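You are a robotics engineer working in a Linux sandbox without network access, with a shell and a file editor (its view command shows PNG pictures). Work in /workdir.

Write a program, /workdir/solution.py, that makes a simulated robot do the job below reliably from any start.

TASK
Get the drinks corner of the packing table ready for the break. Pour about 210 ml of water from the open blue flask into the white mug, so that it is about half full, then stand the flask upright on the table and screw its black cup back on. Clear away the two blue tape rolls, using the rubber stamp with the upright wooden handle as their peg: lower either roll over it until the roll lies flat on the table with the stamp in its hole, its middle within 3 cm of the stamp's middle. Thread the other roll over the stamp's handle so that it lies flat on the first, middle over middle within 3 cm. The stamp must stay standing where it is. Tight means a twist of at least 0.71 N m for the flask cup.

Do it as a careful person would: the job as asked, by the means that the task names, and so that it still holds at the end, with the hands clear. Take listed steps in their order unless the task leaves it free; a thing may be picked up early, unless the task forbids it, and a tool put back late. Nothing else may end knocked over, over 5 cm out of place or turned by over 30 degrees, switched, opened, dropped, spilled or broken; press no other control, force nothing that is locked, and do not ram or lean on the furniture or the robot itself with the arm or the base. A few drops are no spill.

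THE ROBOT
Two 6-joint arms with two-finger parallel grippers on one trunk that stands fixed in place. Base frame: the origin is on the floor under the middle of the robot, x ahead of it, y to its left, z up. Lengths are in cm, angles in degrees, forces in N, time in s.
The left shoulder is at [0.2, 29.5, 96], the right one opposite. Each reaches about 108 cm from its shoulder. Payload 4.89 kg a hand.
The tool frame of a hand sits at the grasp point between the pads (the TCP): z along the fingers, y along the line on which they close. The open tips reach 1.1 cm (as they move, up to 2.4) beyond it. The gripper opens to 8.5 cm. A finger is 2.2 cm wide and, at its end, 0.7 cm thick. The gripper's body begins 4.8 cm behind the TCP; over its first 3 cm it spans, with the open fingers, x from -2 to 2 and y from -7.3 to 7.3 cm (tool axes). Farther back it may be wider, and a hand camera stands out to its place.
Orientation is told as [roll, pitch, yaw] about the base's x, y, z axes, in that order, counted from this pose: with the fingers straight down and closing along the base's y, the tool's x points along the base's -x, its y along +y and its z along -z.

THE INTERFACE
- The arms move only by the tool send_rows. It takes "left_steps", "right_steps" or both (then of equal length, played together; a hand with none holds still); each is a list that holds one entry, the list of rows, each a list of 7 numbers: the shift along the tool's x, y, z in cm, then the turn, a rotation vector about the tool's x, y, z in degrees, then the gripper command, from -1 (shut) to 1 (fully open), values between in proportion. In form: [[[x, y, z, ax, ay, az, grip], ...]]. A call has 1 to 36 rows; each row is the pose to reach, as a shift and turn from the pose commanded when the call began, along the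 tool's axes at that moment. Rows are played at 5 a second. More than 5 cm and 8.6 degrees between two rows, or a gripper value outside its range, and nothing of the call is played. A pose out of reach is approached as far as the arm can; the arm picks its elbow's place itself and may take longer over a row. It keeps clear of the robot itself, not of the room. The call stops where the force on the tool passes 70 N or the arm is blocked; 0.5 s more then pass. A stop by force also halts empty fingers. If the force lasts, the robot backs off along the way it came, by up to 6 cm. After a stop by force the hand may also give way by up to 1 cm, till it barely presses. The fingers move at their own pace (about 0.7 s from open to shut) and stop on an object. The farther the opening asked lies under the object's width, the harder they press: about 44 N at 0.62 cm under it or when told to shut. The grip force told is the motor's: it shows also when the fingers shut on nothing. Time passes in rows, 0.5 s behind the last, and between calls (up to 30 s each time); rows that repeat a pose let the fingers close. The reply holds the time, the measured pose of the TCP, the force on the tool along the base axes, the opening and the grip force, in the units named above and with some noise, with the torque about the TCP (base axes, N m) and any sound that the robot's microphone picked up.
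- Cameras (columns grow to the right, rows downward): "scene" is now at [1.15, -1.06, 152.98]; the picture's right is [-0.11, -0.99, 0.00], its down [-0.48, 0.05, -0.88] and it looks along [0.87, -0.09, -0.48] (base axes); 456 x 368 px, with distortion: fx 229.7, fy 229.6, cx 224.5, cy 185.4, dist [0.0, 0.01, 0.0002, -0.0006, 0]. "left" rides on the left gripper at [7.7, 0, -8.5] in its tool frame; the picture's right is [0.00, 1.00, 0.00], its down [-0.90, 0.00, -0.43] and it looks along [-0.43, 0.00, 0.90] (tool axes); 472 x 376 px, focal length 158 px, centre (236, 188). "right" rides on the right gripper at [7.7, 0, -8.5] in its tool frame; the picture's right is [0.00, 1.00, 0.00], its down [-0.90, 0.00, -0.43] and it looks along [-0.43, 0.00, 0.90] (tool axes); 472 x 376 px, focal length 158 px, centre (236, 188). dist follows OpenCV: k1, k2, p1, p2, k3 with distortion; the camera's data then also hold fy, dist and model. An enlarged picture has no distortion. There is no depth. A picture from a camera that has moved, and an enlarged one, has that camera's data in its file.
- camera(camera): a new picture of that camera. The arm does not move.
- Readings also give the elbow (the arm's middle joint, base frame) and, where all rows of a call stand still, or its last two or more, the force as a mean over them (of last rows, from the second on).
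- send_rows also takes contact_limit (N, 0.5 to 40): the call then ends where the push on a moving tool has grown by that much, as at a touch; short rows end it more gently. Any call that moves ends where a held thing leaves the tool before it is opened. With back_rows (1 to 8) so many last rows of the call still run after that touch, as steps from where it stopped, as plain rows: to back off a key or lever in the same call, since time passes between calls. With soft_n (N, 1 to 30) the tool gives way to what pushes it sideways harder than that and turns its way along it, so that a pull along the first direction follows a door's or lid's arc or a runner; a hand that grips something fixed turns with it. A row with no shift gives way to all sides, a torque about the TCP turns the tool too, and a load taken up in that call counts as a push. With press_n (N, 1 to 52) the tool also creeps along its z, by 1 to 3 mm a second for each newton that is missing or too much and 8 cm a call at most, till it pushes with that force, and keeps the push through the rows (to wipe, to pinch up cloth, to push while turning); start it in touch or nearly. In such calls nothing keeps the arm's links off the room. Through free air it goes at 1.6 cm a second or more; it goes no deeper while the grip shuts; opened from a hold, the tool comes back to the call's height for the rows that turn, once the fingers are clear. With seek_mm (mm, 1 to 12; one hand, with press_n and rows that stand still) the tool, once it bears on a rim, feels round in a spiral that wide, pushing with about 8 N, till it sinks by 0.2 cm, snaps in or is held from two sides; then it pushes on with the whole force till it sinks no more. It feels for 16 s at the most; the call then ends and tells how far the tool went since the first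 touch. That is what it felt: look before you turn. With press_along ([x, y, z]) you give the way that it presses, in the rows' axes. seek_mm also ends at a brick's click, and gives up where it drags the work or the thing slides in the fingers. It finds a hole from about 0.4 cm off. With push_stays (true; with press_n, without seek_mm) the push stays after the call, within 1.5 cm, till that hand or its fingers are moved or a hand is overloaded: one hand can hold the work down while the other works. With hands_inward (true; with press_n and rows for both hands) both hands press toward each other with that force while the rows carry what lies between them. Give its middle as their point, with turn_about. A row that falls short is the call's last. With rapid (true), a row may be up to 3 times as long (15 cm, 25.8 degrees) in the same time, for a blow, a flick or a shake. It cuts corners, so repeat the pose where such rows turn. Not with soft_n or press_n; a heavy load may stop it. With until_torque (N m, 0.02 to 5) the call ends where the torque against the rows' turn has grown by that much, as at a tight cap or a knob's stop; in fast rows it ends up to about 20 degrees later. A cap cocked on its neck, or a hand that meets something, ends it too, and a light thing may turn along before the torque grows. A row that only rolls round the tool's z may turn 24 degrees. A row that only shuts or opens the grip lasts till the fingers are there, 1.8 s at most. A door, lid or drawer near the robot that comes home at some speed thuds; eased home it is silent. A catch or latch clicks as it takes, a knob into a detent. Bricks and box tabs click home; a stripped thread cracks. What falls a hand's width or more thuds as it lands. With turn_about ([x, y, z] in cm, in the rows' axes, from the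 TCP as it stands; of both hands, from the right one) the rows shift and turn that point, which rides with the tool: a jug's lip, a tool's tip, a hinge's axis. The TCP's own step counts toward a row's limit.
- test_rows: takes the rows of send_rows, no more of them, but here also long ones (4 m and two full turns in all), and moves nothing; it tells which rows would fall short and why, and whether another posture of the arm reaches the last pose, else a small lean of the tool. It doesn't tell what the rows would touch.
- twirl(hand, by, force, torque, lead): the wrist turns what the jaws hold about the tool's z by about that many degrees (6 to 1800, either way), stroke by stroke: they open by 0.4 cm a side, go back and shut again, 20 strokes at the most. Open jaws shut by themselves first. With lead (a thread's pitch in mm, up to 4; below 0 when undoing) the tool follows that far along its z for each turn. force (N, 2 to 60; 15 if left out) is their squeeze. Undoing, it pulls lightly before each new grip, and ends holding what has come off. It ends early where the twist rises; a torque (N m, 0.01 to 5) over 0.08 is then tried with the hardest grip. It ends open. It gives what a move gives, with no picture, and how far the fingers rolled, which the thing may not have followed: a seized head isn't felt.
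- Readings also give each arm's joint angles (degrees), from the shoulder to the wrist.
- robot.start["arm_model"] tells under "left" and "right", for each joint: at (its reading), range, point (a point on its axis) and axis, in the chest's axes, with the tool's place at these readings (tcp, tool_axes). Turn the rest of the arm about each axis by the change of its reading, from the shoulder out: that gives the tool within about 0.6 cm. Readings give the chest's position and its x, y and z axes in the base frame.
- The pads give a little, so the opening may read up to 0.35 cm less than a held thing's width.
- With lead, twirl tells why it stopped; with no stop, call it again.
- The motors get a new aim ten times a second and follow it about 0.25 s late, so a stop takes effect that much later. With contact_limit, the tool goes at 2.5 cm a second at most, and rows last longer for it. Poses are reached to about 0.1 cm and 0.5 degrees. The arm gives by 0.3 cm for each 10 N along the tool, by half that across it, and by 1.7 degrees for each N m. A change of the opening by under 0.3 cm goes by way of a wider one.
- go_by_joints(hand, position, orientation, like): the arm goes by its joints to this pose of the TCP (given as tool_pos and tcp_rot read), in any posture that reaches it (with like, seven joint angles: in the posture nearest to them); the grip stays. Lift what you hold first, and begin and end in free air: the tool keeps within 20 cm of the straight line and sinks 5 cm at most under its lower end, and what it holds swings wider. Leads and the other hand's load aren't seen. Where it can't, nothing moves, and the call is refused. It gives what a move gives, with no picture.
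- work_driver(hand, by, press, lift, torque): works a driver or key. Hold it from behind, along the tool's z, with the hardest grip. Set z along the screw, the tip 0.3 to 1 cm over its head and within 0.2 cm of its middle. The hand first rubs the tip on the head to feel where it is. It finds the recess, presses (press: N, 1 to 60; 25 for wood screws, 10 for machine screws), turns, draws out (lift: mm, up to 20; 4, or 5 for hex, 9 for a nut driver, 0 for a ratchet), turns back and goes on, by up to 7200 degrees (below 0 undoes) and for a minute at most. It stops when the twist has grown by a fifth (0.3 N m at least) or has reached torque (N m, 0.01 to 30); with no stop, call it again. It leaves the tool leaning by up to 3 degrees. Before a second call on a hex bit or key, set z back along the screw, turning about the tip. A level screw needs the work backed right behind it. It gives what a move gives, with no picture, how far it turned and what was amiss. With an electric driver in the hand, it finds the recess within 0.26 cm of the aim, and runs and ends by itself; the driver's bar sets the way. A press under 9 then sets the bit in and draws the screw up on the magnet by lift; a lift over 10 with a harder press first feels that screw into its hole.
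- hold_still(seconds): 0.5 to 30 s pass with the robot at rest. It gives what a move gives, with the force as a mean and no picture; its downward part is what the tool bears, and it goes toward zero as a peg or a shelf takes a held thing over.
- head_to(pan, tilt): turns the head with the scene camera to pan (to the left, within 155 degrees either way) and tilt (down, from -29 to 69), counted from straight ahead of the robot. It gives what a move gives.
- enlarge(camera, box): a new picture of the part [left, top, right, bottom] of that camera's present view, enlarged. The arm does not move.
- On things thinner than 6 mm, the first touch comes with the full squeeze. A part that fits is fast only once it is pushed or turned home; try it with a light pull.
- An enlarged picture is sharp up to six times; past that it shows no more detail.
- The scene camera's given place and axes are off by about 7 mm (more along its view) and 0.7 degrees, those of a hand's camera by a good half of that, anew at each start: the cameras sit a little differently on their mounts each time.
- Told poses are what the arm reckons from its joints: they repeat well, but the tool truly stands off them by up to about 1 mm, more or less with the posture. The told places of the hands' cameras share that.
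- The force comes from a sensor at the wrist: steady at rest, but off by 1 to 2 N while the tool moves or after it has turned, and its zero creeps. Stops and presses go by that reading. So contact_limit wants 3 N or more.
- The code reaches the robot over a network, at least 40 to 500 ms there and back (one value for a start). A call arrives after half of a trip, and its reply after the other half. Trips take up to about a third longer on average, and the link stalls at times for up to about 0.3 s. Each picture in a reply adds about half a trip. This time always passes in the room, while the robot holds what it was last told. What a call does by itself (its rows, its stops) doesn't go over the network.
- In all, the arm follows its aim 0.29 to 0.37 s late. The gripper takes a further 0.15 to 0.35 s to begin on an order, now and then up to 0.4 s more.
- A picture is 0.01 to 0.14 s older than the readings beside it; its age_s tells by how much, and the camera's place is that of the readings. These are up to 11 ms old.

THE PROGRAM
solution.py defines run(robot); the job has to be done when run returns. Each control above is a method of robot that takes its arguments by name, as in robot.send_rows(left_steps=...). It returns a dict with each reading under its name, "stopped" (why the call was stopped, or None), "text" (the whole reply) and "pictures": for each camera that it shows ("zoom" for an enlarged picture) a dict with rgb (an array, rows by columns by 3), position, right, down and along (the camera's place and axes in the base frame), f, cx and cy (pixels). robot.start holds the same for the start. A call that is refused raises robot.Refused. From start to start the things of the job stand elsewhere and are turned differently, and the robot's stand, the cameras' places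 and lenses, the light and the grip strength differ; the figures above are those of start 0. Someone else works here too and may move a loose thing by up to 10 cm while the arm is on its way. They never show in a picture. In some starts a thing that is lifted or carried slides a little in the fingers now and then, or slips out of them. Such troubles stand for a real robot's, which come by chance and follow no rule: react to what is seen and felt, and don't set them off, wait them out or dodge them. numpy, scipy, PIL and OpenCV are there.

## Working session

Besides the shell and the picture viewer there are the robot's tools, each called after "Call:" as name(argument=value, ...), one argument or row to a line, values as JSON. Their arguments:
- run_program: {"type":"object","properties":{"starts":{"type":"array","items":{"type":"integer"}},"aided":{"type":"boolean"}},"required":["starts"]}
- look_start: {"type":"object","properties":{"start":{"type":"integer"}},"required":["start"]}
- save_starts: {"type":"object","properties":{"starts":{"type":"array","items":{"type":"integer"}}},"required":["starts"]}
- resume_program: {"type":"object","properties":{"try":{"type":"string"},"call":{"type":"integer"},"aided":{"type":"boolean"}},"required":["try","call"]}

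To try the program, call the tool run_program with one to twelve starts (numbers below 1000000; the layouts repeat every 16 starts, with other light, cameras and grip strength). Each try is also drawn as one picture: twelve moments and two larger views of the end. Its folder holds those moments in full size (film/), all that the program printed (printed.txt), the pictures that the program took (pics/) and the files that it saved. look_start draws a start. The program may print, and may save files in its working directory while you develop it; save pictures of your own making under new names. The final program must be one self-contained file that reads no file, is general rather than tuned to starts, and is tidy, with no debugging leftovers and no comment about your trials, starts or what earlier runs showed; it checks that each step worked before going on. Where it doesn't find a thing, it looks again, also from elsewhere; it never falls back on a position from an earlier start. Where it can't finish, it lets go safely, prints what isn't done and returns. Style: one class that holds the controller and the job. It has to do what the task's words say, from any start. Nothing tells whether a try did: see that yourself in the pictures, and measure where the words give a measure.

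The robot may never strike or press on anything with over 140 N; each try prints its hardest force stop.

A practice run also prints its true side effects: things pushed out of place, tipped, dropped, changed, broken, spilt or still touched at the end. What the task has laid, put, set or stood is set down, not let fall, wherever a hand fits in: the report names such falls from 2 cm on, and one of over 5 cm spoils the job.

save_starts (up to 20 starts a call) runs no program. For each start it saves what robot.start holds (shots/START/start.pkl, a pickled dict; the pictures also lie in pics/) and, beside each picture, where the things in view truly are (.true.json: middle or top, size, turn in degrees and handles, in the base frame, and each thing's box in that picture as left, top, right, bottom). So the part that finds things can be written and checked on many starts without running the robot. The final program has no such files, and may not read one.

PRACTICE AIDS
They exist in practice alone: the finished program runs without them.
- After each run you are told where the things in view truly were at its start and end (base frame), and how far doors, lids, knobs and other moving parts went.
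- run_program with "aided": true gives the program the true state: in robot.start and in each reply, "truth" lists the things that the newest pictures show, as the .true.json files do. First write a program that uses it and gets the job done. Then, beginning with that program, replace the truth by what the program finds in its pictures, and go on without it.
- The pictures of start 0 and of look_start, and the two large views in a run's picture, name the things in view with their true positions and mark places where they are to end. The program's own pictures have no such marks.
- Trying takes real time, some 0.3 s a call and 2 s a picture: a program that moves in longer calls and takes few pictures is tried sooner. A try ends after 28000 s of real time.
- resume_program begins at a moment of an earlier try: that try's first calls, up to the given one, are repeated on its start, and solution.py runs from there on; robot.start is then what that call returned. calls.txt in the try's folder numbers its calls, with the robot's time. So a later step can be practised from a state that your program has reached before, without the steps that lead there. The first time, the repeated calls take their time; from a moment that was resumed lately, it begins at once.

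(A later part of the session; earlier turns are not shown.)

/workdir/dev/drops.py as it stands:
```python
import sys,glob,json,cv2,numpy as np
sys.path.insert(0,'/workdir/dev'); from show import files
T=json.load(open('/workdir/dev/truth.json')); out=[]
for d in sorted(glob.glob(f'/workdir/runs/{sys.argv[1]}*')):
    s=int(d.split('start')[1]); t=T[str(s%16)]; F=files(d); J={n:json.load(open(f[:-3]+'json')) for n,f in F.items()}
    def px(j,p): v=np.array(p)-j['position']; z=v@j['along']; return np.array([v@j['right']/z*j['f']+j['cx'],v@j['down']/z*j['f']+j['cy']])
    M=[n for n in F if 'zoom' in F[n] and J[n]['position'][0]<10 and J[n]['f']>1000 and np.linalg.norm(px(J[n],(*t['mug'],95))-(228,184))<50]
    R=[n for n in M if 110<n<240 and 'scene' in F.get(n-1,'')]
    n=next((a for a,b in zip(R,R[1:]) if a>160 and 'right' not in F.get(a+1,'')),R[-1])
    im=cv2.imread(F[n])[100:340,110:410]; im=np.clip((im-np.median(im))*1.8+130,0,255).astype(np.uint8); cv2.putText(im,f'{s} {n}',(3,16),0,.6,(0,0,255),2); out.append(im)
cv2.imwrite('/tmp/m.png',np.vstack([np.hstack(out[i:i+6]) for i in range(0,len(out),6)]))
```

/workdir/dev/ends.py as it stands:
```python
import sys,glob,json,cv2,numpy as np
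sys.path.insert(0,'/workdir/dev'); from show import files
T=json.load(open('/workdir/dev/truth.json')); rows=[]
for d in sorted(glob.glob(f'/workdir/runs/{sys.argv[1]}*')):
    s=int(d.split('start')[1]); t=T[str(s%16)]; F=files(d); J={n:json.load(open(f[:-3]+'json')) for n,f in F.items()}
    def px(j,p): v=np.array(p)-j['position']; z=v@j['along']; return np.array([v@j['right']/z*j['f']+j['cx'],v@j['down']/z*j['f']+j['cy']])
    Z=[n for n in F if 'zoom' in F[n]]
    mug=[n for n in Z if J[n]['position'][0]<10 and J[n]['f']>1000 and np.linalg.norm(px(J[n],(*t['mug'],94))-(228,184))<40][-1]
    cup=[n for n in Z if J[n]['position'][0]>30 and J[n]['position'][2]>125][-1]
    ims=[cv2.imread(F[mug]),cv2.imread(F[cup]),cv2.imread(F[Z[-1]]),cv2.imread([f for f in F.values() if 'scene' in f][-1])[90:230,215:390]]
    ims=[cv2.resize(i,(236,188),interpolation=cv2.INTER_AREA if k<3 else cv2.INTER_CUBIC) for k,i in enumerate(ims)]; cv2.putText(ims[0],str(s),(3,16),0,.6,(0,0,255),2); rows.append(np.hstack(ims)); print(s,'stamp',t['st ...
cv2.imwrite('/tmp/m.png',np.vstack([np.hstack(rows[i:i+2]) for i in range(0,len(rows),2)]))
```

View /tmp/e.png

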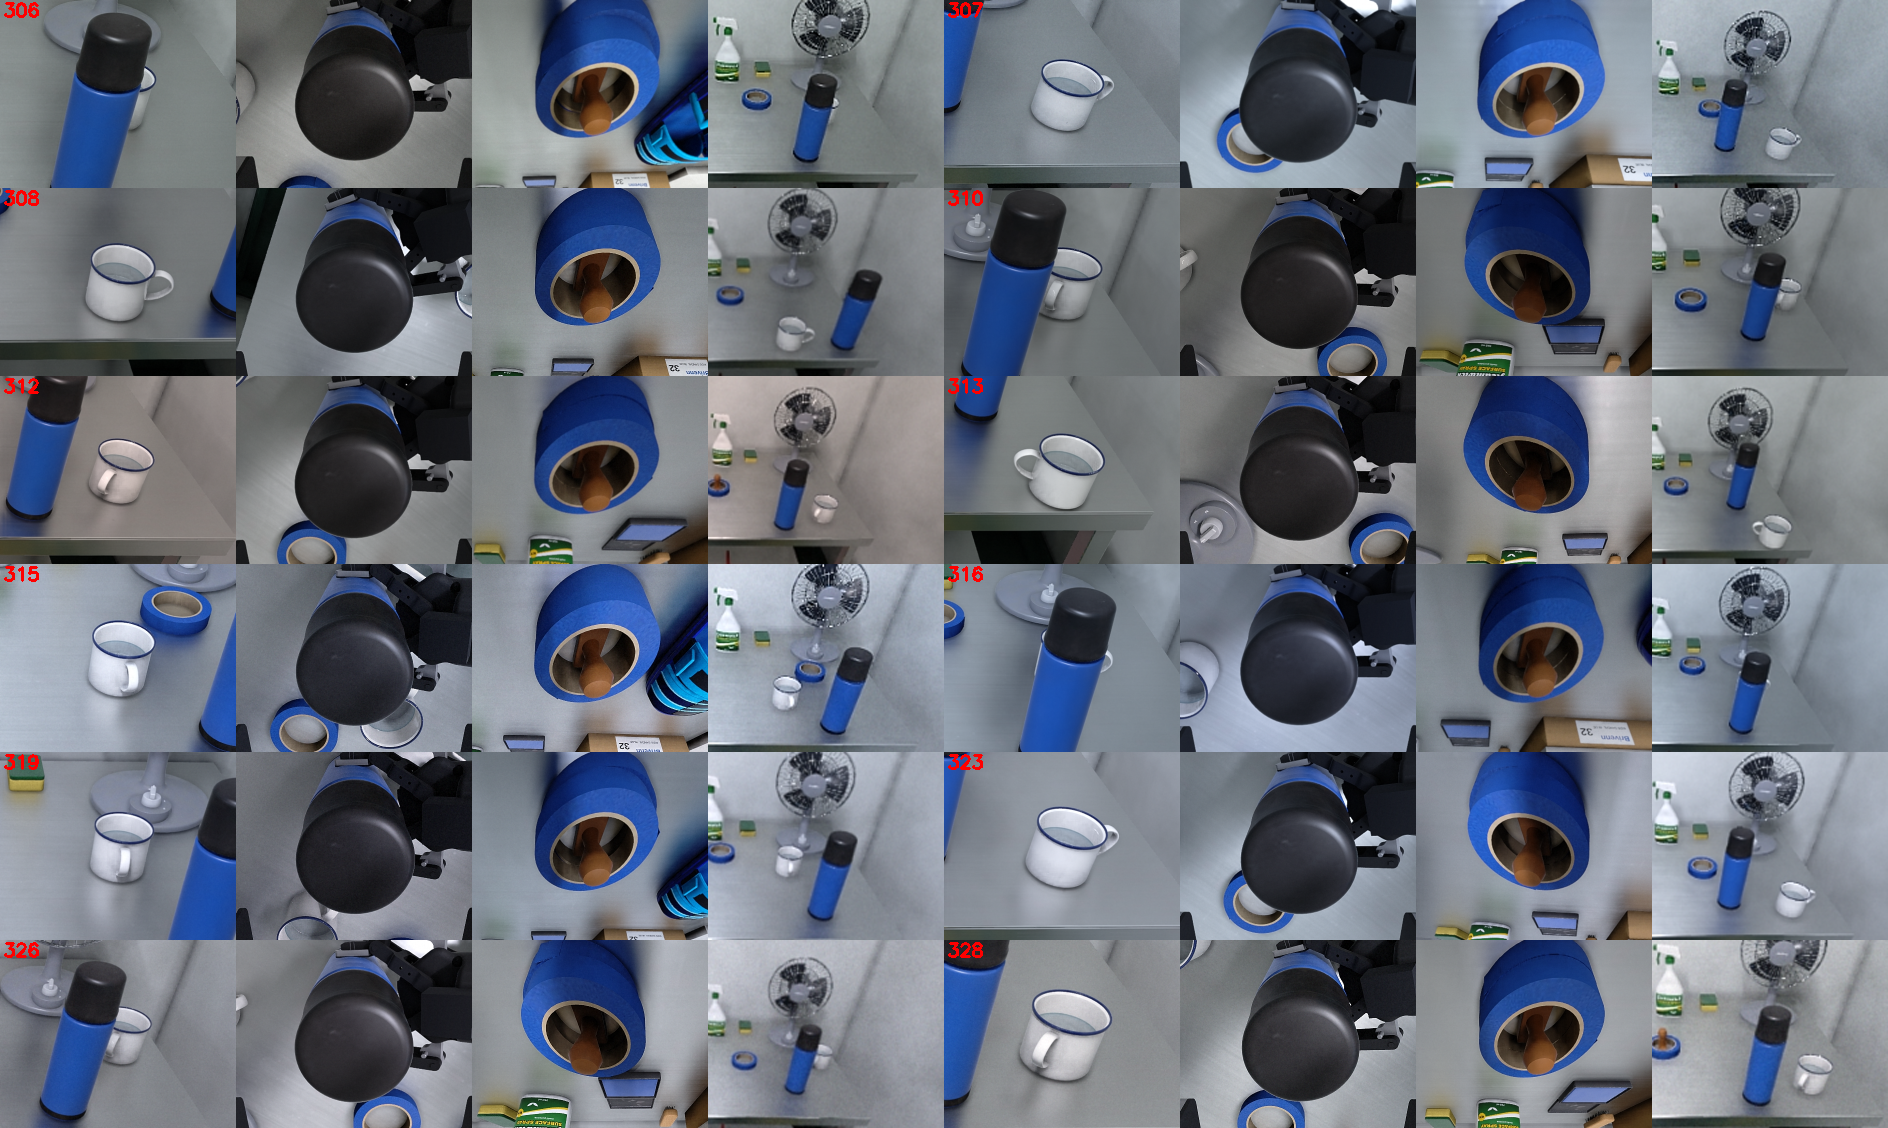

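View /tmp/m.png

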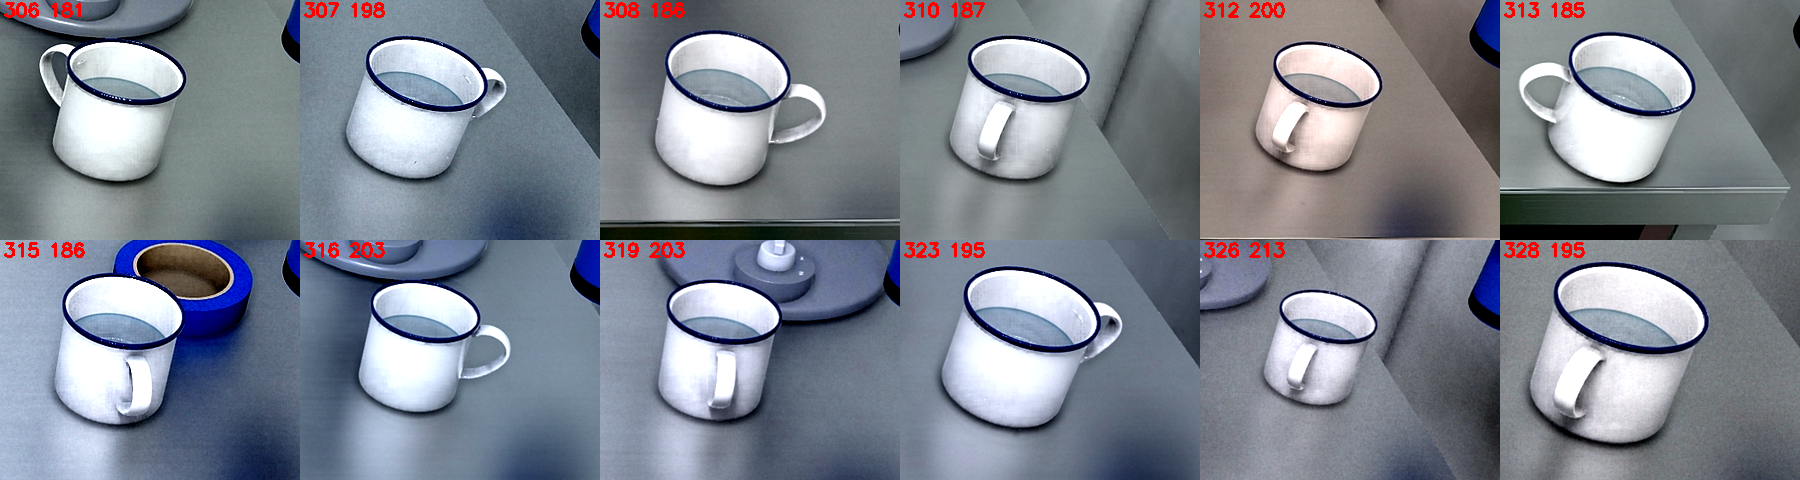

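Call:
run_program(
  starts=[400,401,405,407,410,413,414,50016,70001,90005,110007,130010],
)

```text
start 400: the program ran to its end; ended at 474 s after 382 calls; force stops 0; side effects: none; picture: runs/040_start400/film.png
truly, at the start (base frame, cm): vacuum flask middle [65.2, 5.0, 102.6], turned -88.0 degrees; enamel mug middle [83.1, -28.6, 94.0], turned -52.0 degrees; masking tape middle [77.8, 31.8, 91.2], turned -110.0 degrees; masking tape middle [91.2, -5.9, 91.2], turned -98.0 degrees; flask cup middle [63.0, 15.0, 93.3], turned -180.0 degrees
truly, at the end (base frame, cm): vacuum flask middle [63.9, -18.3, 102.6], turned -113.0 degrees; enamel mug middle [83.1, -28.6, 94.0], turned -52.0 degrees; packing table top top [87.8, 48.0, 90.0], turned -90.0 degrees; masking tape middle [66.1, 29.1, 91.2], turned -176.0 degrees; masking tape middle [66.1, 29.0, 93.7], turned -66.0 degrees
truly, parts that move: sandal strap turns from 0 (shut) to 125 (open) degrees: -0 at the start, -0 to -0 on the way, -0 at the end; sandal strap turns from 0 (shut) to 125 (open) degrees: -0 at the start, -0 to -0 on the way, -0 at the end; spray bottle trigger turns from 0 (shut) to 20 (open) degrees: -0 at the start, -0 to -0 on the way, -0 at the end; desk fan vanes turns from 0 (shut) to 180 (open) degrees: 0 at the start, 0 to 0 on the way, 0 at the end; desk fan speed dial turns from 0 (shut) to 120 (open) degrees: 0 at the start, 0 to 0 on the way, 0 at the end; sandal strap turns from 0 (shut) to 125 (open) degrees: -0 at the start, -0 to -0 on the way, -0 at the end
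Done: about 218 ml are in the mug, the cup is on the flask with 0.98 N m, and both rolls lie round the stamp.

start 401: the program ran to its end; ended at 661 s after 389 calls; force stops 0; side effects: none; picture: runs/040_start401/film.png
truly, at the start (base frame, cm): vacuum flask middle [61.0, -14.9, 102.6], turned 174.0 degrees; enamel mug middle [79.3, -30.3, 94.0], turned 74.0 degrees; packing table top top [87.8, 43.0, 90.0], turned -90.0 degrees; masking tape middle [87.8, 16.3, 91.2], turned -119.0 degrees; masking tape middle [89.3, -7.4, 91.2], turned -173.0 degrees
truly, at the end (base frame, cm): vacuum flask middle [60.8, -20.9, 102.6], turned 168.0 degrees; enamel mug middle [79.3, -30.3, 94.0], turned 74.0 degrees; packing table top top [87.8, 43.0, 90.0], turned -90.0 degrees; masking tape middle [70.9, 8.6, 91.2], turned -124.0 degrees; masking tape middle [71.0, 8.2, 93.7], turned -94.0 degrees; flask cup middle [60.8, -20.9, 113.2], turned -133.0 degrees
truly, parts that move: sandal strap turns from 0 (shut) to 125 (open) degrees: -0 at the start, -0 to -0 on the way, -0 at the end; sandal strap turns from 0 (shut) to 125 (open) degrees: -0 at the start, -0 to -0 on the way, -0 at the end; spray bottle trigger turns from 0 (shut) to 20 (open) degrees: -0 at the start, -0 to -0 on the way, -0 at the end; desk fan vanes turns from 0 (shut) to 180 (open) degrees: 0 at the start, 0 to 0 on the way, 0 at the end; desk fan speed dial turns from 0 (shut) to 120 (open) degrees: 0 at the start, 0 to 0 on the way, 0 at the end; sandal strap turns from 0 (shut) to 125 (open) degrees: -0 at the start, -0 to -0 on the way, -0 at the end
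While trying to lay the second roll on the first: the roll is no longer where it was.
Done: about 215 ml are in the mug, the cup is on the flask with 1.00 N m, and both rolls lie round the stamp.

start 405: the program ran to its end; ended at 563 s after 397 calls; force stops 0; side effects: none; picture: runs/040_start405/film.png
truly, at the start (base frame, cm): vacuum flask middle [67.9, 0.3, 102.6], turned -177.0 degrees; enamel mug middle [59.7, -27.2, 94.0], turned 102.0 degrees; packing table top top [87.8, 48.0, 90.0], turned -90.0 degrees; masking tape middle [84.5, 15.7, 91.2], turned 14.0 degrees; masking tape middle [83.5, -0.3, 91.2], turned 176.0 degrees; flask cup middle [63.0, 15.0, 93.3], turned 180.0 degrees; rubber stamp middle [60.8, 36.1, 93.9], turned 180.0 degrees
truly, at the end (base frame, cm): vacuum flask middle [78.2, -33.5, 102.6], turned -150.0 degrees; enamel mug middle [59.7, -27.2, 94.0], turned 102.0 degrees; packing table top top [87.8, 48.0, 90.0], turned -90.0 degrees; masking tape middle [60.6, 35.8, 91.2], turned 82.0 degrees; masking tape middle [60.8, 35.9, 93.7], turned -155.0 degrees
truly, parts that move: sandal strap turns from 0 (shut) to 125 (open) degrees: -0 at the start, -0 to -0 on the way, -0 at the end; sandal strap turns from 0 (shut) to 125 (open) degrees: -0 at the start, -0 to -0 on the way, -0 at the end; spray bottle trigger turns from 0 (shut) to 20 (open) degrees: -0 at the start, -0 to -0 on the way, -0 at the end; desk fan vanes turns from 0 (shut) to 180 (open) degrees: 0 at the start, 0 to 0 on the way, 0 at the end; desk fan speed dial turns from 0 (shut) to 120 (open) degrees: 0 at the start, 0 to 0 on the way, 0 at the end; sandal strap turns from 0 (shut) to 125 (open) degrees: -0 at the start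, -0 to -0 on the way, -0 at the end
While trying to screw the cup on: the right arm did not get through (stopped in row 17 (right hand): the held thing left the tool; the commanded pose is now the measured one).
Done: about 207 ml are in the mug, the cup is on the flask with 1.19 N m, and both rolls lie round the stamp.

start 407: the program ran to its end; ended at 547 s after 405 calls; force stops 0; side effects: none; picture: runs/040_start407/film.png
truly, at the start (base frame, cm): vacuum flask middle [62.3, -10.4, 102.6], turned 156.0 degrees; enamel mug middle [69.9, -36.5, 94.0], turned 172.0 degrees; packing table top top [87.8, 38.0, 90.0], turned -90.0 degrees; masking tape middle [83.0, 8.7, 91.2], turned -170.0 degrees; masking tape middle [77.8, -14.8, 91.2], turned 70.0 degrees; flask cup middle [63.0, 5.0, 93.3], turned -180.0 degrees
truly, at the end (base frame, cm): vacuum flask middle [60.7, -25.9, 102.6], turned 133.0 degrees; enamel mug middle [69.9, -36.5, 94.0], turned 172.0 degrees; packing table top top [87.8, 38.0, 90.0], turned -90.0 degrees; masking tape middle [88.4, 18.8, 91.2], turned -142.0 degrees; masking tape middle [88.4, 18.8, 93.7], turned 113.0 degrees; flask cup middle [60.7, -25.9, 113.2], turned 168.0 degrees
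truly, parts that move: sandal strap turns from 0 (shut) to 125 (open) degrees: -0 at the start, -0 to -0 on the way, -0 at the end; sandal strap turns from 0 (shut) to 125 (open) degrees: -0 at the start, -0 to -0 on the way, -0 at the end; spray bottle trigger turns from 0 (shut) to 20 (open) degrees: -0 at the start, -0 to -0 on the way, -0 at the end; sandal strap turns from 0 (shut) to 125 (open) degrees: -0 at the start, -0 to -0 on the way, -0 at the end; desk fan vanes turns from 0 (shut) to 180 (open) degrees: 0 at the start, 0 to 0 on the way, 0 at the end; desk fan speed dial turns from 0 (shut) to 120 (open) degrees: 0 at the start, 0 to 0 on the way, 0 at the end
While trying to lay the first roll round the stamp: the left arm did not get through (stopped in row 9 (left hand): the held thing left the tool; the commanded pose is now the measured one).
Done: about 209 ml are in the mug, the cup is on the flask with 1.07 N m, and both rolls lie round the stamp.

start 410: the program ran to its end; ended at 540 s after 395 calls; force stops 0; side effects: none; picture: runs/040_start410/film.png
truly, at the start (base frame, cm): vacuum flask middle [73.3, -6.3, 102.6], turned -37.0 degrees; enamel mug middle [72.6, -22.1, 94.0], turned -9.0 degrees; packing table top top [87.8, 38.0, 90.0], turned -90.0 degrees; masking tape middle [93.1, 0.3, 91.2], turned 156.0 degrees; masking tape middle [94.5, -15.7, 91.2], turned 111.0 degrees; flask cup middle [63.0, 5.0, 93.3], turned 180.0 degrees
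truly, at the end (base frame, cm): vacuum flask middle [67.9, -43.5, 102.6], turned -48.0 degrees; enamel mug middle [72.6, -22.1, 94.0], turned -9.0 degrees; packing table top top [87.8, 38.0, 90.0], turned -90.0 degrees; masking tape middle [76.7, 17.5, 91.2], turned 169.0 degrees; masking tape middle [76.7, 16.9, 93.7], turned 168.0 degrees; flask cup middle [67.9, -43.5, 113.2], turned 143.0 degrees
truly, parts that move: sandal strap turns from 0 (shut) to 125 (open) degrees: -0 at the start, -0 to -0 on the way, -0 at the end; sandal strap turns from 0 (shut) to 125 (open) degrees: -0 at the start, -0 to -0 on the way, -0 at the end; sandal strap turns from 0 (shut) to 125 (open) degrees: -0 at the start, -0 to -0 on the way, -0 at the end; desk fan vanes turns from 0 (shut) to 180 (open) degrees: 0 at the start, 0 to 0 on the way, 0 at the end; desk fan speed dial turns from 0 (shut) to 120 (open) degrees: 0 at the start, 0 to 0 on the way, 0 at the end
While trying to pour the water: the flask has slipped.
Done: about 219 ml are in the mug, the cup is on the flask with 1.11 N m, and both rolls lie round the stamp.

start 413: the program ran to its end; ended at 427 s after 362 calls; force stops 0; side effects: none; picture: runs/040_start413/film.png
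truly, at the start (base frame, cm): vacuum flask middle [58.5, 21.1, 102.6], turned -58.0 degrees; enamel mug middle [66.2, -26.0, 94.0], turned 173.0 degrees; packing table top top [87.8, 43.0, 90.0], turned -90.0 degrees; masking tape middle [82.1, 11.0, 91.2], turned 53.0 degrees; masking tape middle [90.1, -10.8, 91.2], turned 21.0 degrees
truly, at the end (base frame, cm): vacuum flask middle [64.2, -42.2, 102.6], turned -119.0 degrees; enamel mug middle [66.2, -26.0, 94.0], turned 173.0 degrees; packing table top top [87.8, 43.0, 90.0], turned -90.0 degrees; masking tape middle [87.5, 22.2, 91.2], turned 76.0 degrees; masking tape middle [87.7, 22.2, 93.7], turned 53.0 degrees; flask cup middle [64.2, -42.2, 113.2], turned 147.0 degrees
truly, parts that move: sandal strap turns from 0 (shut) to 125 (open) degrees: -0 at the start, -0 to -0 on the way, -0 at the end; sandal strap turns from 0 (shut) to 125 (open) degrees: -0 at the start, -0 to -0 on the way, -0 at the end; spray bottle trigger turns from 0 (shut) to 20 (open) degrees: -0 at the start, -0 to -0 on the way, -0 at the end; desk fan vanes turns from 0 (shut) to 180 (open) degrees: 0 at the start, 0 to 0 on the way, 0 at the end; desk fan speed dial turns from 0 (shut) to 120 (open) degrees: 0 at the start, 0 to 0 on the way, 0 at the end; sandal strap turns from 0 (shut) to 125 (open) degrees: -0 at the start, -0 to -0 on the way, -0 at the end
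Done: about 212 ml are in the mug, the cup is on the flask with 0.99 N m, and both rolls lie round the stamp.

start 414: the program ran to its end; ended at 529 s after 379 calls; force stops 0; side effects: none; picture: runs/040_start414/film.png
truly, at the start (base frame, cm): vacuum flask middle [67.7, -2.4, 102.6], turned 28.0 degrees; enamel mug middle [63.4, -29.8, 94.0], turned 4.0 degrees; packing table top top [87.8, 43.0, 90.0], turned -90.0 degrees; masking tape middle [84.5, 11.4, 91.2], turned -8.0 degrees; masking tape middle [82.6, -7.2, 91.2], turned -28.0 degrees
truly, at the end (base frame, cm): vacuum flask middle [78.2, -33.7, 102.6], turned 51.0 degrees; enamel mug middle [63.4, -29.8, 94.0], turned 4.0 degrees; packing table top top [87.8, 43.0, 90.0], turned -90.0 degrees; masking tape middle [81.7, 32.8, 91.2], turned 36.0 degrees; masking tape middle [81.6, 33.0, 93.7], turned 1.0 degrees
truly, parts that move: sandal strap turns from 0 (shut) to 125 (open) degrees: -0 at the start, -0 to -0 on the way, -0 at the end; sandal strap turns from 0 (shut) to 125 (open) degrees: -0 at the start, -0 to -0 on the way, -0 at the end; desk fan vanes turns from 0 (shut) to 180 (open) degrees: 0 at the start, 0 to 0 on the way, 0 at the end; desk fan speed dial turns from 0 (shut) to 120 (open) degrees: 0 at the start, 0 to 0 on the way, 0 at the end; sandal strap turns from 0 (shut) to 125 (open) degrees: -0 at the start, -0 to -0 on the way, -0 at the end; spray bottle trigger turns from 0 (shut) to 20 (open) degrees: -0 at the start, -0 to -0 on the way, -0 at the end
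Done: about 211 ml are in the mug, the cup is on the flask with 1.04 N m, and both rolls lie round the stamp.

start 50016: the program ran to its end; ended at 470 s after 363 calls; force stops 0; side effects: none; picture: runs/040_start50016/film.png
truly, at the start (base frame, cm): vacuum flask middle [65.2, 5.0, 102.6], turned -88.0 degrees; enamel mug middle [83.1, -28.6, 94.0], turned -52.0 degrees; packing table top top [87.8, 48.0, 90.0], turned -90.0 degrees; masking tape middle [77.8, 31.8, 91.2], turned -110.0 degrees; masking tape middle [91.2, -5.9, 91.2], turned -98.0 degrees; flask cup middle [63.0, 15.0, 93.3], turned 180.0 degrees; rubber stamp middle [66.2, 29.3, 93.9], turned 180.0 degrees
truly, at the end (base frame, cm): vacuum flask middle [64.2, -15.9, 102.6], turned -105.0 degrees; enamel mug middle [83.1, -28.6, 94.0], turned -52.0 degrees; packing table top top [87.8, 48.0, 90.0], turned -90.0 degrees; masking tape middle [66.0, 29.0, 91.2], turned -177.0 degrees; masking tape middle [66.2, 29.1, 93.7], turned -67.0 degrees
truly, parts that move: sandal strap turns from 0 (shut) to 125 (open) degrees: -0 at the start, -0 to -0 on the way, -0 at the end; sandal strap turns from 0 (shut) to 125 (open) degrees: -0 at the start, -0 to -0 on the way, -0 at the end; spray bottle trigger turns from 0 (shut) to 20 (open) degrees: -0 at the start, -0 to -0 on the way, -0 at the end; desk fan vanes turns from 0 (shut) to 180 (open) degrees: 0 at the start, 0 to 0 on the way, 0 at the end; desk fan speed dial turns from 0 (shut) to 120 (open) degrees: 0 at the start, 0 to 0 on the way, 0 at the end; sandal strap turns from 0 (shut) to 125 (open) degrees: -0 at the start, -0 to -0 on the way, -0 at the end
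Done: about 208 ml are in the mug, the cup is on the flask with 1.04 N m, and both rolls lie round the stamp.

start 70001: the program ran to its end; ended at 456 s after 388 calls; force stops 0; side effects: none; picture: runs/040_start70001/film.png
truly, at the start (base frame, cm): vacuum flask middle [61.0, -14.9, 102.6], turned 174.0 degrees; enamel mug middle [79.3, -30.3, 94.0], turned 74.0 degrees; packing table top top [87.8, 43.0, 90.0], turned -90.0 degrees; masking tape middle [87.8, 16.3, 91.2], turned -119.0 degrees; masking tape middle [89.3, -7.4, 91.2], turned -173.0 degrees; flask cup middle [63.0, 10.0, 93.3], turned 180.0 degrees
truly, at the end (base frame, cm): vacuum flask middle [60.6, -21.0, 102.6], turned 168.0 degrees; enamel mug middle [79.3, -30.3, 94.0], turned 74.0 degrees; packing table top top [87.8, 43.0, 90.0], turned -90.0 degrees; masking tape middle [70.9, 8.5, 91.2], turned -124.0 degrees; masking tape middle [70.9, 8.6, 93.7], turned 113.0 degrees; flask cup middle [60.6, -21.0, 113.2], turned -129.0 degrees
truly, parts that move: sandal strap turns from 0 (shut) to 125 (open) degrees: -0 at the start, -0 to -0 on the way, -0 at the end; sandal strap turns from 0 (shut) to 125 (open) degrees: -0 at the start, -0 to -0 on the way, -0 at the end; spray bottle trigger turns from 0 (shut) to 20 (open) degrees: -0 at the start, -0 to -0 on the way, -0 at the end; desk fan vanes turns from 0 (shut) to 180 (open) degrees: 0 at the start, 0 to 0 on the way, 0 at the end; desk fan speed dial turns from 0 (shut) to 120 (open) degrees: 0 at the start, 0 to 0 on the way, 0 at the end; sandal strap turns from 0 (shut) to 125 (open) degrees: -0 at the start, -0 to -0 on the way, -0 at the end
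While trying to lay the second roll on the first: the roll is no longer where it was.
Done: about 213 ml are in the mug, the cup is on the flask with 0.96 N m, and both rolls lie round the stamp.

start 90005: the program ran to its end; ended at 443 s after 370 calls; force stops 0; side effects: none; picture: runs/040_start90005/film.png
truly, at the start (base frame, cm): vacuum flask middle [67.9, 0.3, 102.6], turned -177.0 degrees; enamel mug middle [59.7, -27.2, 94.0], turned 102.0 degrees; packing table top top [87.8, 48.0, 90.0], turned -90.0 degrees; masking tape middle [84.5, 15.7, 91.2], turned 14.0 degrees; masking tape middle [83.5, -0.3, 91.2], turned 176.0 degrees
truly, at the end (base frame, cm): vacuum flask middle [78.0, -33.4, 102.6], turned -157.0 degrees; enamel mug middle [59.7, -27.2, 94.0], turned 102.0 degrees; packing table top top [87.8, 48.0, 90.0], turned -90.0 degrees; masking tape middle [60.6, 35.9, 91.2], turned 83.0 degrees; masking tape middle [60.7, 35.9, 93.7], turned -153.0 degrees
truly, parts that move: sandal strap turns from 0 (shut) to 125 (open) degrees: -0 at the start, -0 to -0 on the way, -0 at the end; sandal strap turns from 0 (shut) to 125 (open) degrees: -0 at the start, -0 to -0 on the way, -0 at the end; spray bottle trigger turns from 0 (shut) to 20 (open) degrees: -0 at the start, -0 to -0 on the way, -0 at the end; desk fan vanes turns from 0 (shut) to 180 (open) degrees: 0 at the start, 0 to 0 on the way, 0 at the end; desk fan speed dial turns from 0 (shut) to 120 (open) degrees: 0 at the start, 0 to 0 on the way, 0 at the end; sandal strap turns from 0 (shut) to 125 (open) degrees: -0 at the start, -0 to -0 on the way, -0 at the end
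Done: about 219 ml are in the mug, the cup is on the flask with 1.06 N m, and both rolls lie round the stamp.

start 110007: the program ran to its end; ended at 571 s after 439 calls; force stops 0; side effects: none; picture: runs/040_start110007/film.png
truly, at the start (base frame, cm): vacuum flask middle [62.3, -10.4, 102.6], turned 156.0 degrees; enamel mug middle [69.9, -36.5, 94.0], turned 172.0 degrees; packing table top top [87.8, 38.0, 90.0], turned -90.0 degrees; masking tape middle [83.0, 8.7, 91.2], turned -170.0 degrees; masking tape middle [77.8, -14.8, 91.2], turned 70.0 degrees; flask cup middle [63.0, 5.0, 93.3], turned -180.0 degrees
truly, at the end (base frame, cm): vacuum flask middle [60.8, -26.9, 102.6], turned 111.0 degrees; enamel mug middle [69.9, -36.5, 94.0], turned 172.0 degrees; packing table top top [87.8, 38.0, 90.0], turned -90.0 degrees; masking tape middle [88.4, 18.8, 91.2], turned -120.0 degrees; masking tape middle [88.5, 18.8, 93.7], turned 109.0 degrees; flask cup middle [60.8, -26.9, 113.2], turned 148.0 degrees
truly, parts that move: sandal strap turns from 0 (shut) to 125 (open) degrees: -0 at the start, -0 to -0 on the way, -0 at the end; sandal strap turns from 0 (shut) to 125 (open) degrees: -0 at the start, -0 to -0 on the way, -0 at the end; sandal strap turns from 0 (shut) to 125 (open) degrees: -0 at the start, -0 to -0 on the way, -0 at the end; desk fan vanes turns from 0 (shut) to 180 (open) degrees: 0 at the start, 0 to 0 on the way, 0 at the end; desk fan speed dial turns from 0 (shut) to 120 (open) degrees: 0 at the start, 0 to 0 on the way, 0 at the end; spray bottle trigger turns from 0 (shut) to 20 (open) degrees: -0 at the start, -0 to -0 on the way, -0 at the end
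While trying to lay the first roll round the stamp: the roll is no longer where it was.
Done: about 215 ml are in the mug, the cup is on the flask with 0.97 N m, and both rolls lie round the stamp.

start 130010: the program ran to its end; ended at 486 s after 358 calls; force stops 0; side effects: none; picture: runs/040_start130010/film.png
truly, at the start (base frame, cm): vacuum flask middle [73.3, -6.3, 102.6], turned -37.0 degrees; enamel mug middle [72.6, -22.1, 94.0], turned -9.0 degrees; packing table top top [87.8, 38.0, 90.0], turned -90.0 degrees; masking tape middle [93.1, 0.3, 91.2], turned 156.0 degrees; masking tape middle [94.5, -15.7, 91.2], turned 111.0 degrees; flask cup middle [63.0, 5.0, 93.3], turned 180.0 degrees
truly, at the end (base frame, cm): vacuum flask middle [64.0, -44.4, 102.6], turned -57.0 degrees; enamel mug middle [72.6, -22.1, 94.0], turned -9.0 degrees; packing table top top [87.8, 38.0, 90.0], turned -90.0 degrees; masking tape middle [76.8, 17.5, 91.2], turned 170.0 degrees; masking tape middle [76.8, 17.0, 93.7], turned 167.0 degrees; flask cup middle [64.0, -44.4, 113.2], turned 147.0 degrees
truly, parts that move: sandal strap turns from 0 (shut) to 125 (open) degrees: -0 at the start, -0 to -0 on the way, -0 at the end; sandal strap turns from 0 (shut) to 125 (open) degrees: -0 at the start, -0 to -0 on the way, -0 at the end; sandal strap turns from 0 (shut) to 125 (open) degrees: -0 at the start, -0 to -0 on the way, -0 at the end; desk fan vanes turns from 0 (shut) to 180 (open) degrees: 0 at the start, 0 to 0 on the way, 0 at the end; desk fan speed dial turns from 0 (shut) to 120 (open) degrees: 0 at the start, 0 to 0 on the way, 0 at the end; spray bottle trigger turns from 0 (shut) to 20 (open) degrees: -0 at the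 start, -0 to -0 on the way, -0 at the end
Done: about 202 ml are in the mug, the cup is on the flask with 1.01 N m, and both rolls lie round the stamp.
```

```bash
cd /workdir; python3 dev/ends.py 040; cp /tmp/m.png /tmp/e.png; python3 dev/drops.py 040; sed -n 100,140p runs/040_start410/calls.txt | awk '{printf "%s:%s ",$1,$4}'
```

```text
110007 stamp [88.6, 19.1]
130010 stamp [76.9, 17.2]
400 stamp [66.2, 29.3]
401 stamp [71.0, 8.4]
405 stamp [60.8, 36.1]
407 stamp [88.6, 19.1]
410 stamp [76.9, 17.2]
413 stamp [87.7, 22.5]
414 stamp [81.7, 33.1]
50016 stamp [66.2, 29.3]
70001 stamp [71.0, 8.4]
90005 stamp [60.8, 36.1]
100:send_rows 101:camera 102:enlarge 103:send_rows 104:camera 105:enlarge 106:send_rows 107:send_rows 108:send_rows 109:camera 110:send_rows 111:send_rows 112:send_rows 113:send_rows 114:hold_still 115:send_rows 116:camera 117:enlarge 118:enlarge 119:enlarge 120:enlarge 121:enlarge 122:enlarge 123:send_rows 124:camera 125:enlarge 126:send_rows 127:camera 128:enlarge 129:send_rows 130:camera 131:enlarge 132:send_rows 133:camera 134:enlarge 135:send_rows 136:camera 137:enlarge 138:send_rows 139:send_rows 140:send_rows 
```

View /tmp/e.png

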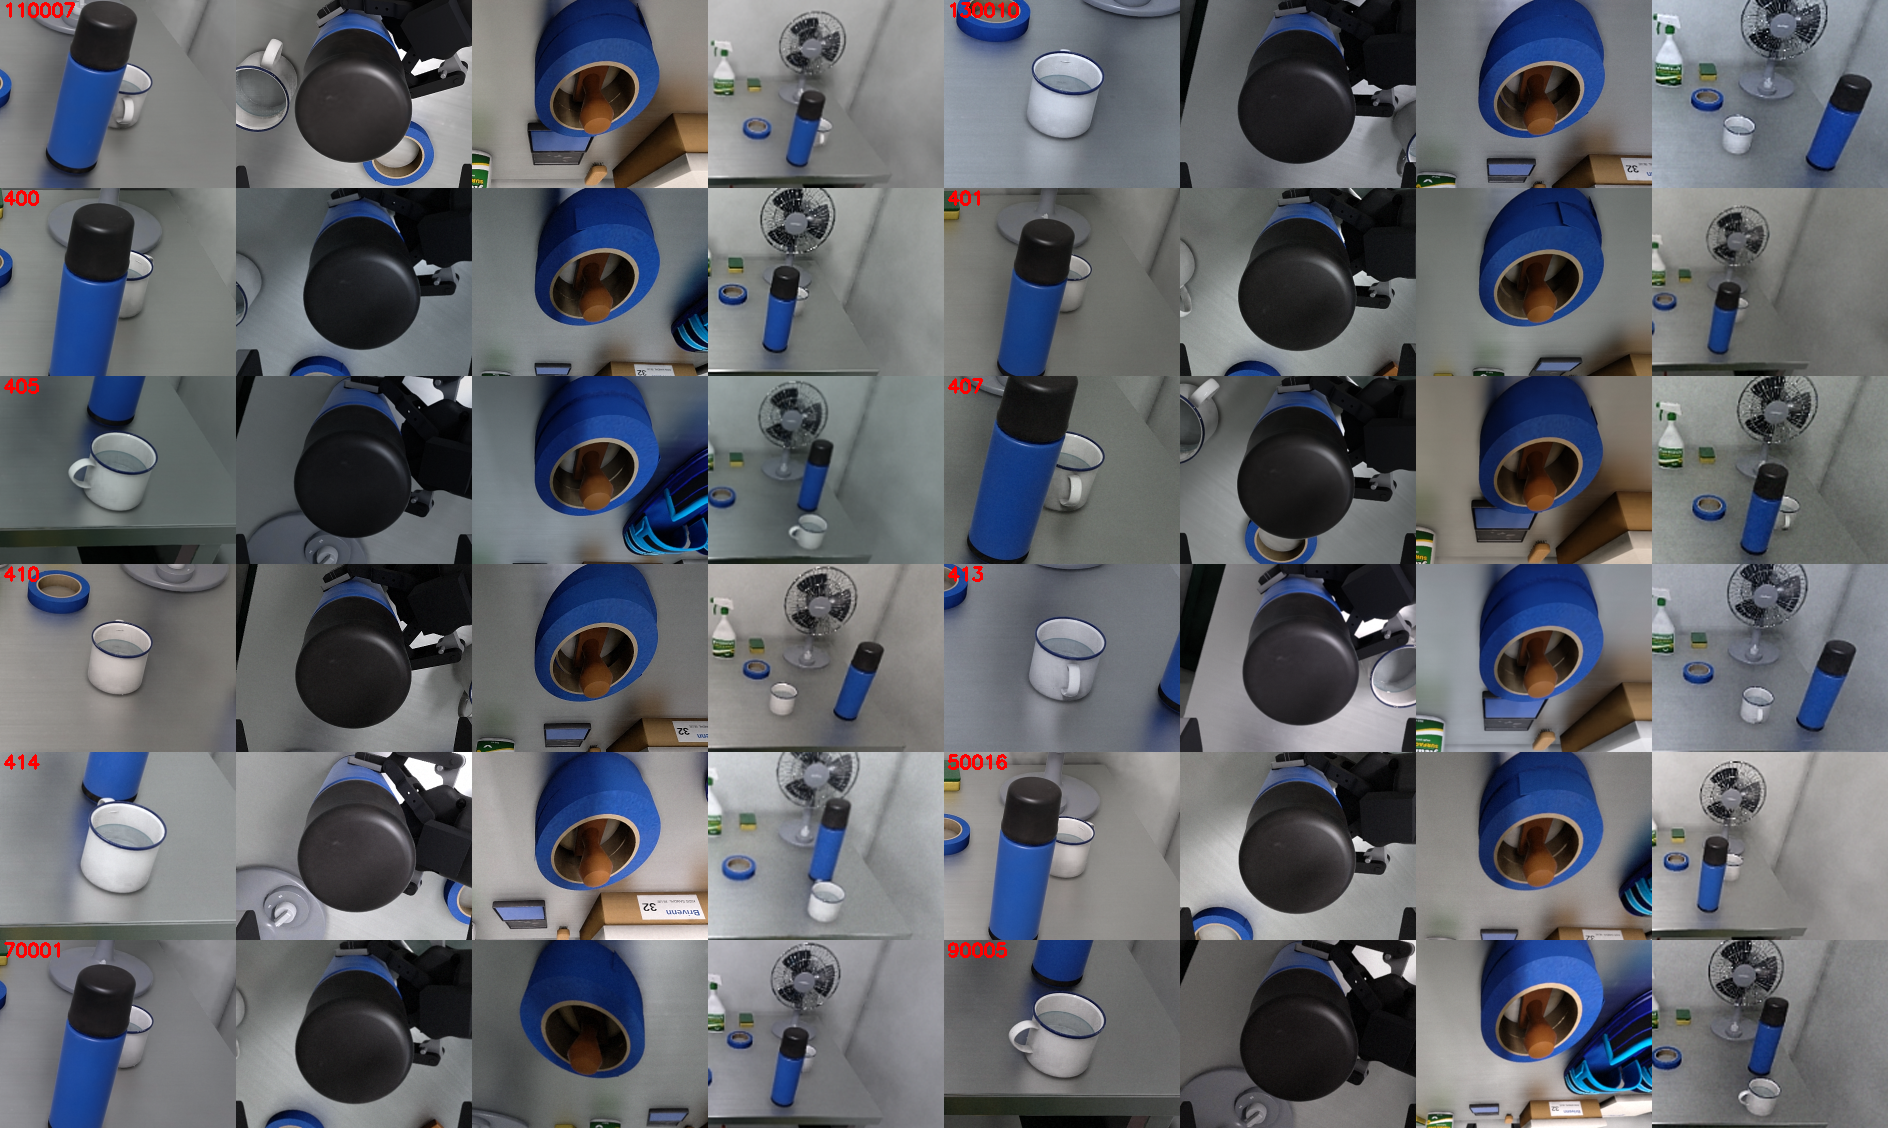

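View /tmp/m.png

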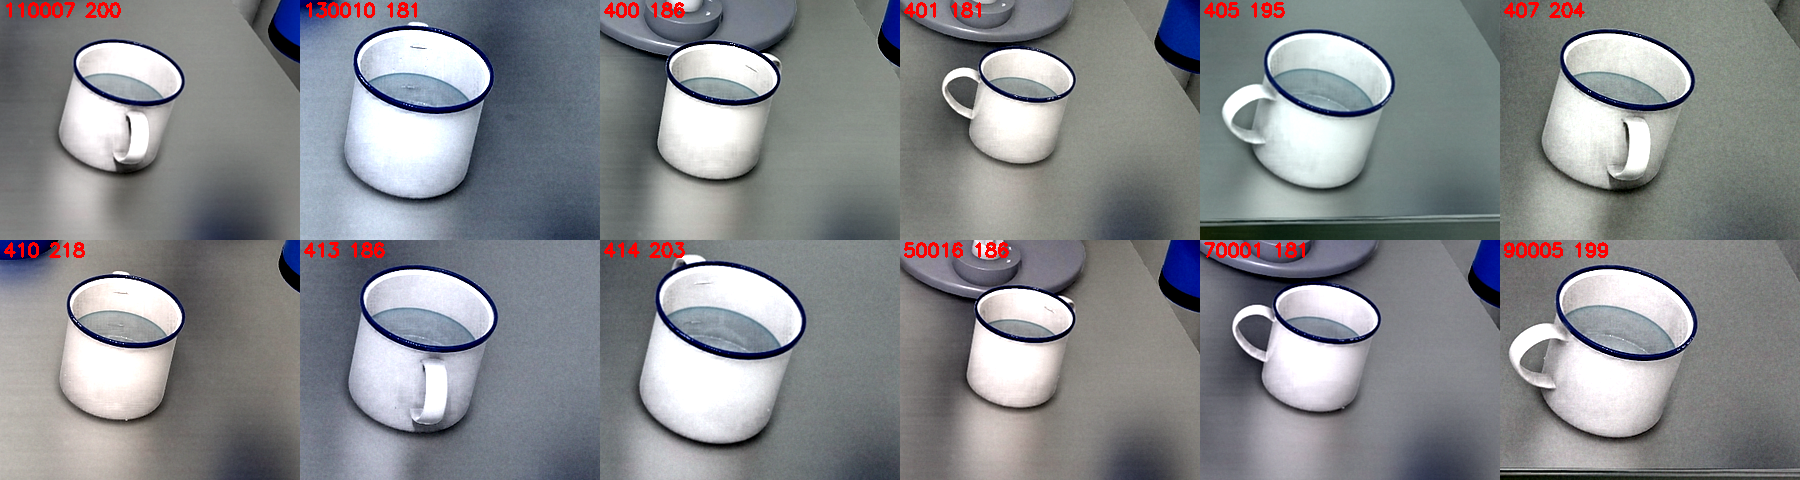

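```bash
cd /workdir; cmp solution.py runs/040_start400/solution.py && cmp solution.py runs/039_start307/solution.py && echo same; python3 - <<'EOF'
import ast,re
s=open('solution.py').read(); t=ast.parse(s)
names=[n.name for n in ast.walk(t) if isinstance(n,ast.FunctionDef)]+[x.id for n in t.body if isinstance(n,ast.Assign) for tg in n.targets for x in ast.walk(tg) if isinstance(x,ast.Name)]
print('unused:',[n for n in names if len(re.findall(r'\b'+n+r'\b',s))<2])
print('classes:',[n.name for n in ast.walk(t) if isinstance(n,ast.ClassDef)], 'lines',s.count('\n'))
EOF
grep -nE "open\(|pickle|truth|imwrite|sys\.|print\(|#  *[A-Za-z]" solution.py; grep -hE "^While" runs/039*/printed.txt runs/040*/printed.txt | cut -c1-90 | sort | uniq -c; grep -h "^Done" runs/039*/printed.txt runs/040*/printed.txt | awk '{print $3, $16}' | sort -n | awk '{a=a" "$1"/"$2} END{print NR":"a}'
```

```text
same
unused: ['__init__']
classes: ['DrinksCorner'] lines 1329
21:# The robot.
26:# The workplace: the part of the table that is searched, and the room left to what else stands there.
33:# The things: radius and height of the room each takes, and the mug's inside.
42:# How far a fit may shift and turn a thing from its guess, along and about the thing's own axes.
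48:# The job.
104:# How each thing looks: its colour and its convex parts, as a solid, a hole or a thin line of that colour.
116:# The cup's pose relative to its place on the table, for each way in which it may come to rest.
447:        if edge_on:  # The top face shines at a grazing angle, so that its rim cannot be told.
1302:            print(f"While trying to {what}: {trouble}.")
1322:                print("Not done: " + "; ".join(what for what, _ in steps[index:]) + ".")
1324:        print(f"Done: about {self.water:.0f} ml are in the mug, the cup is on the flask with {self.twist:.2f} N m, "
      2 While trying to lay the first roll round the stamp: the left arm did not get through (stop
      2 While trying to lay the first roll round the stamp: the roll is no longer where it was.
      5 While trying to lay the second roll on the first: the roll is no longer where it was.
      1 While trying to pour the water: the flask has slipped.
      1 While trying to screw the cup on: the right arm did not get through (stopped in row 11 (ri
      1 While trying to screw the cup on: the right arm did not get through (stopped in row 17 (ri
24: 202/1.01 207/1.19 208/1.04 208/1.07 209/1.07 210/1.08 211/1.00 211/1.04 212/0.98 212/0.99 213/0.96 214/1.01 214/1.07 215/0.97 215/1.00 215/1.02 218/0.98 219/0.99 219/1.04 219/1.06 219/1.11 220/1.05 220/1.12 225/0.99
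```

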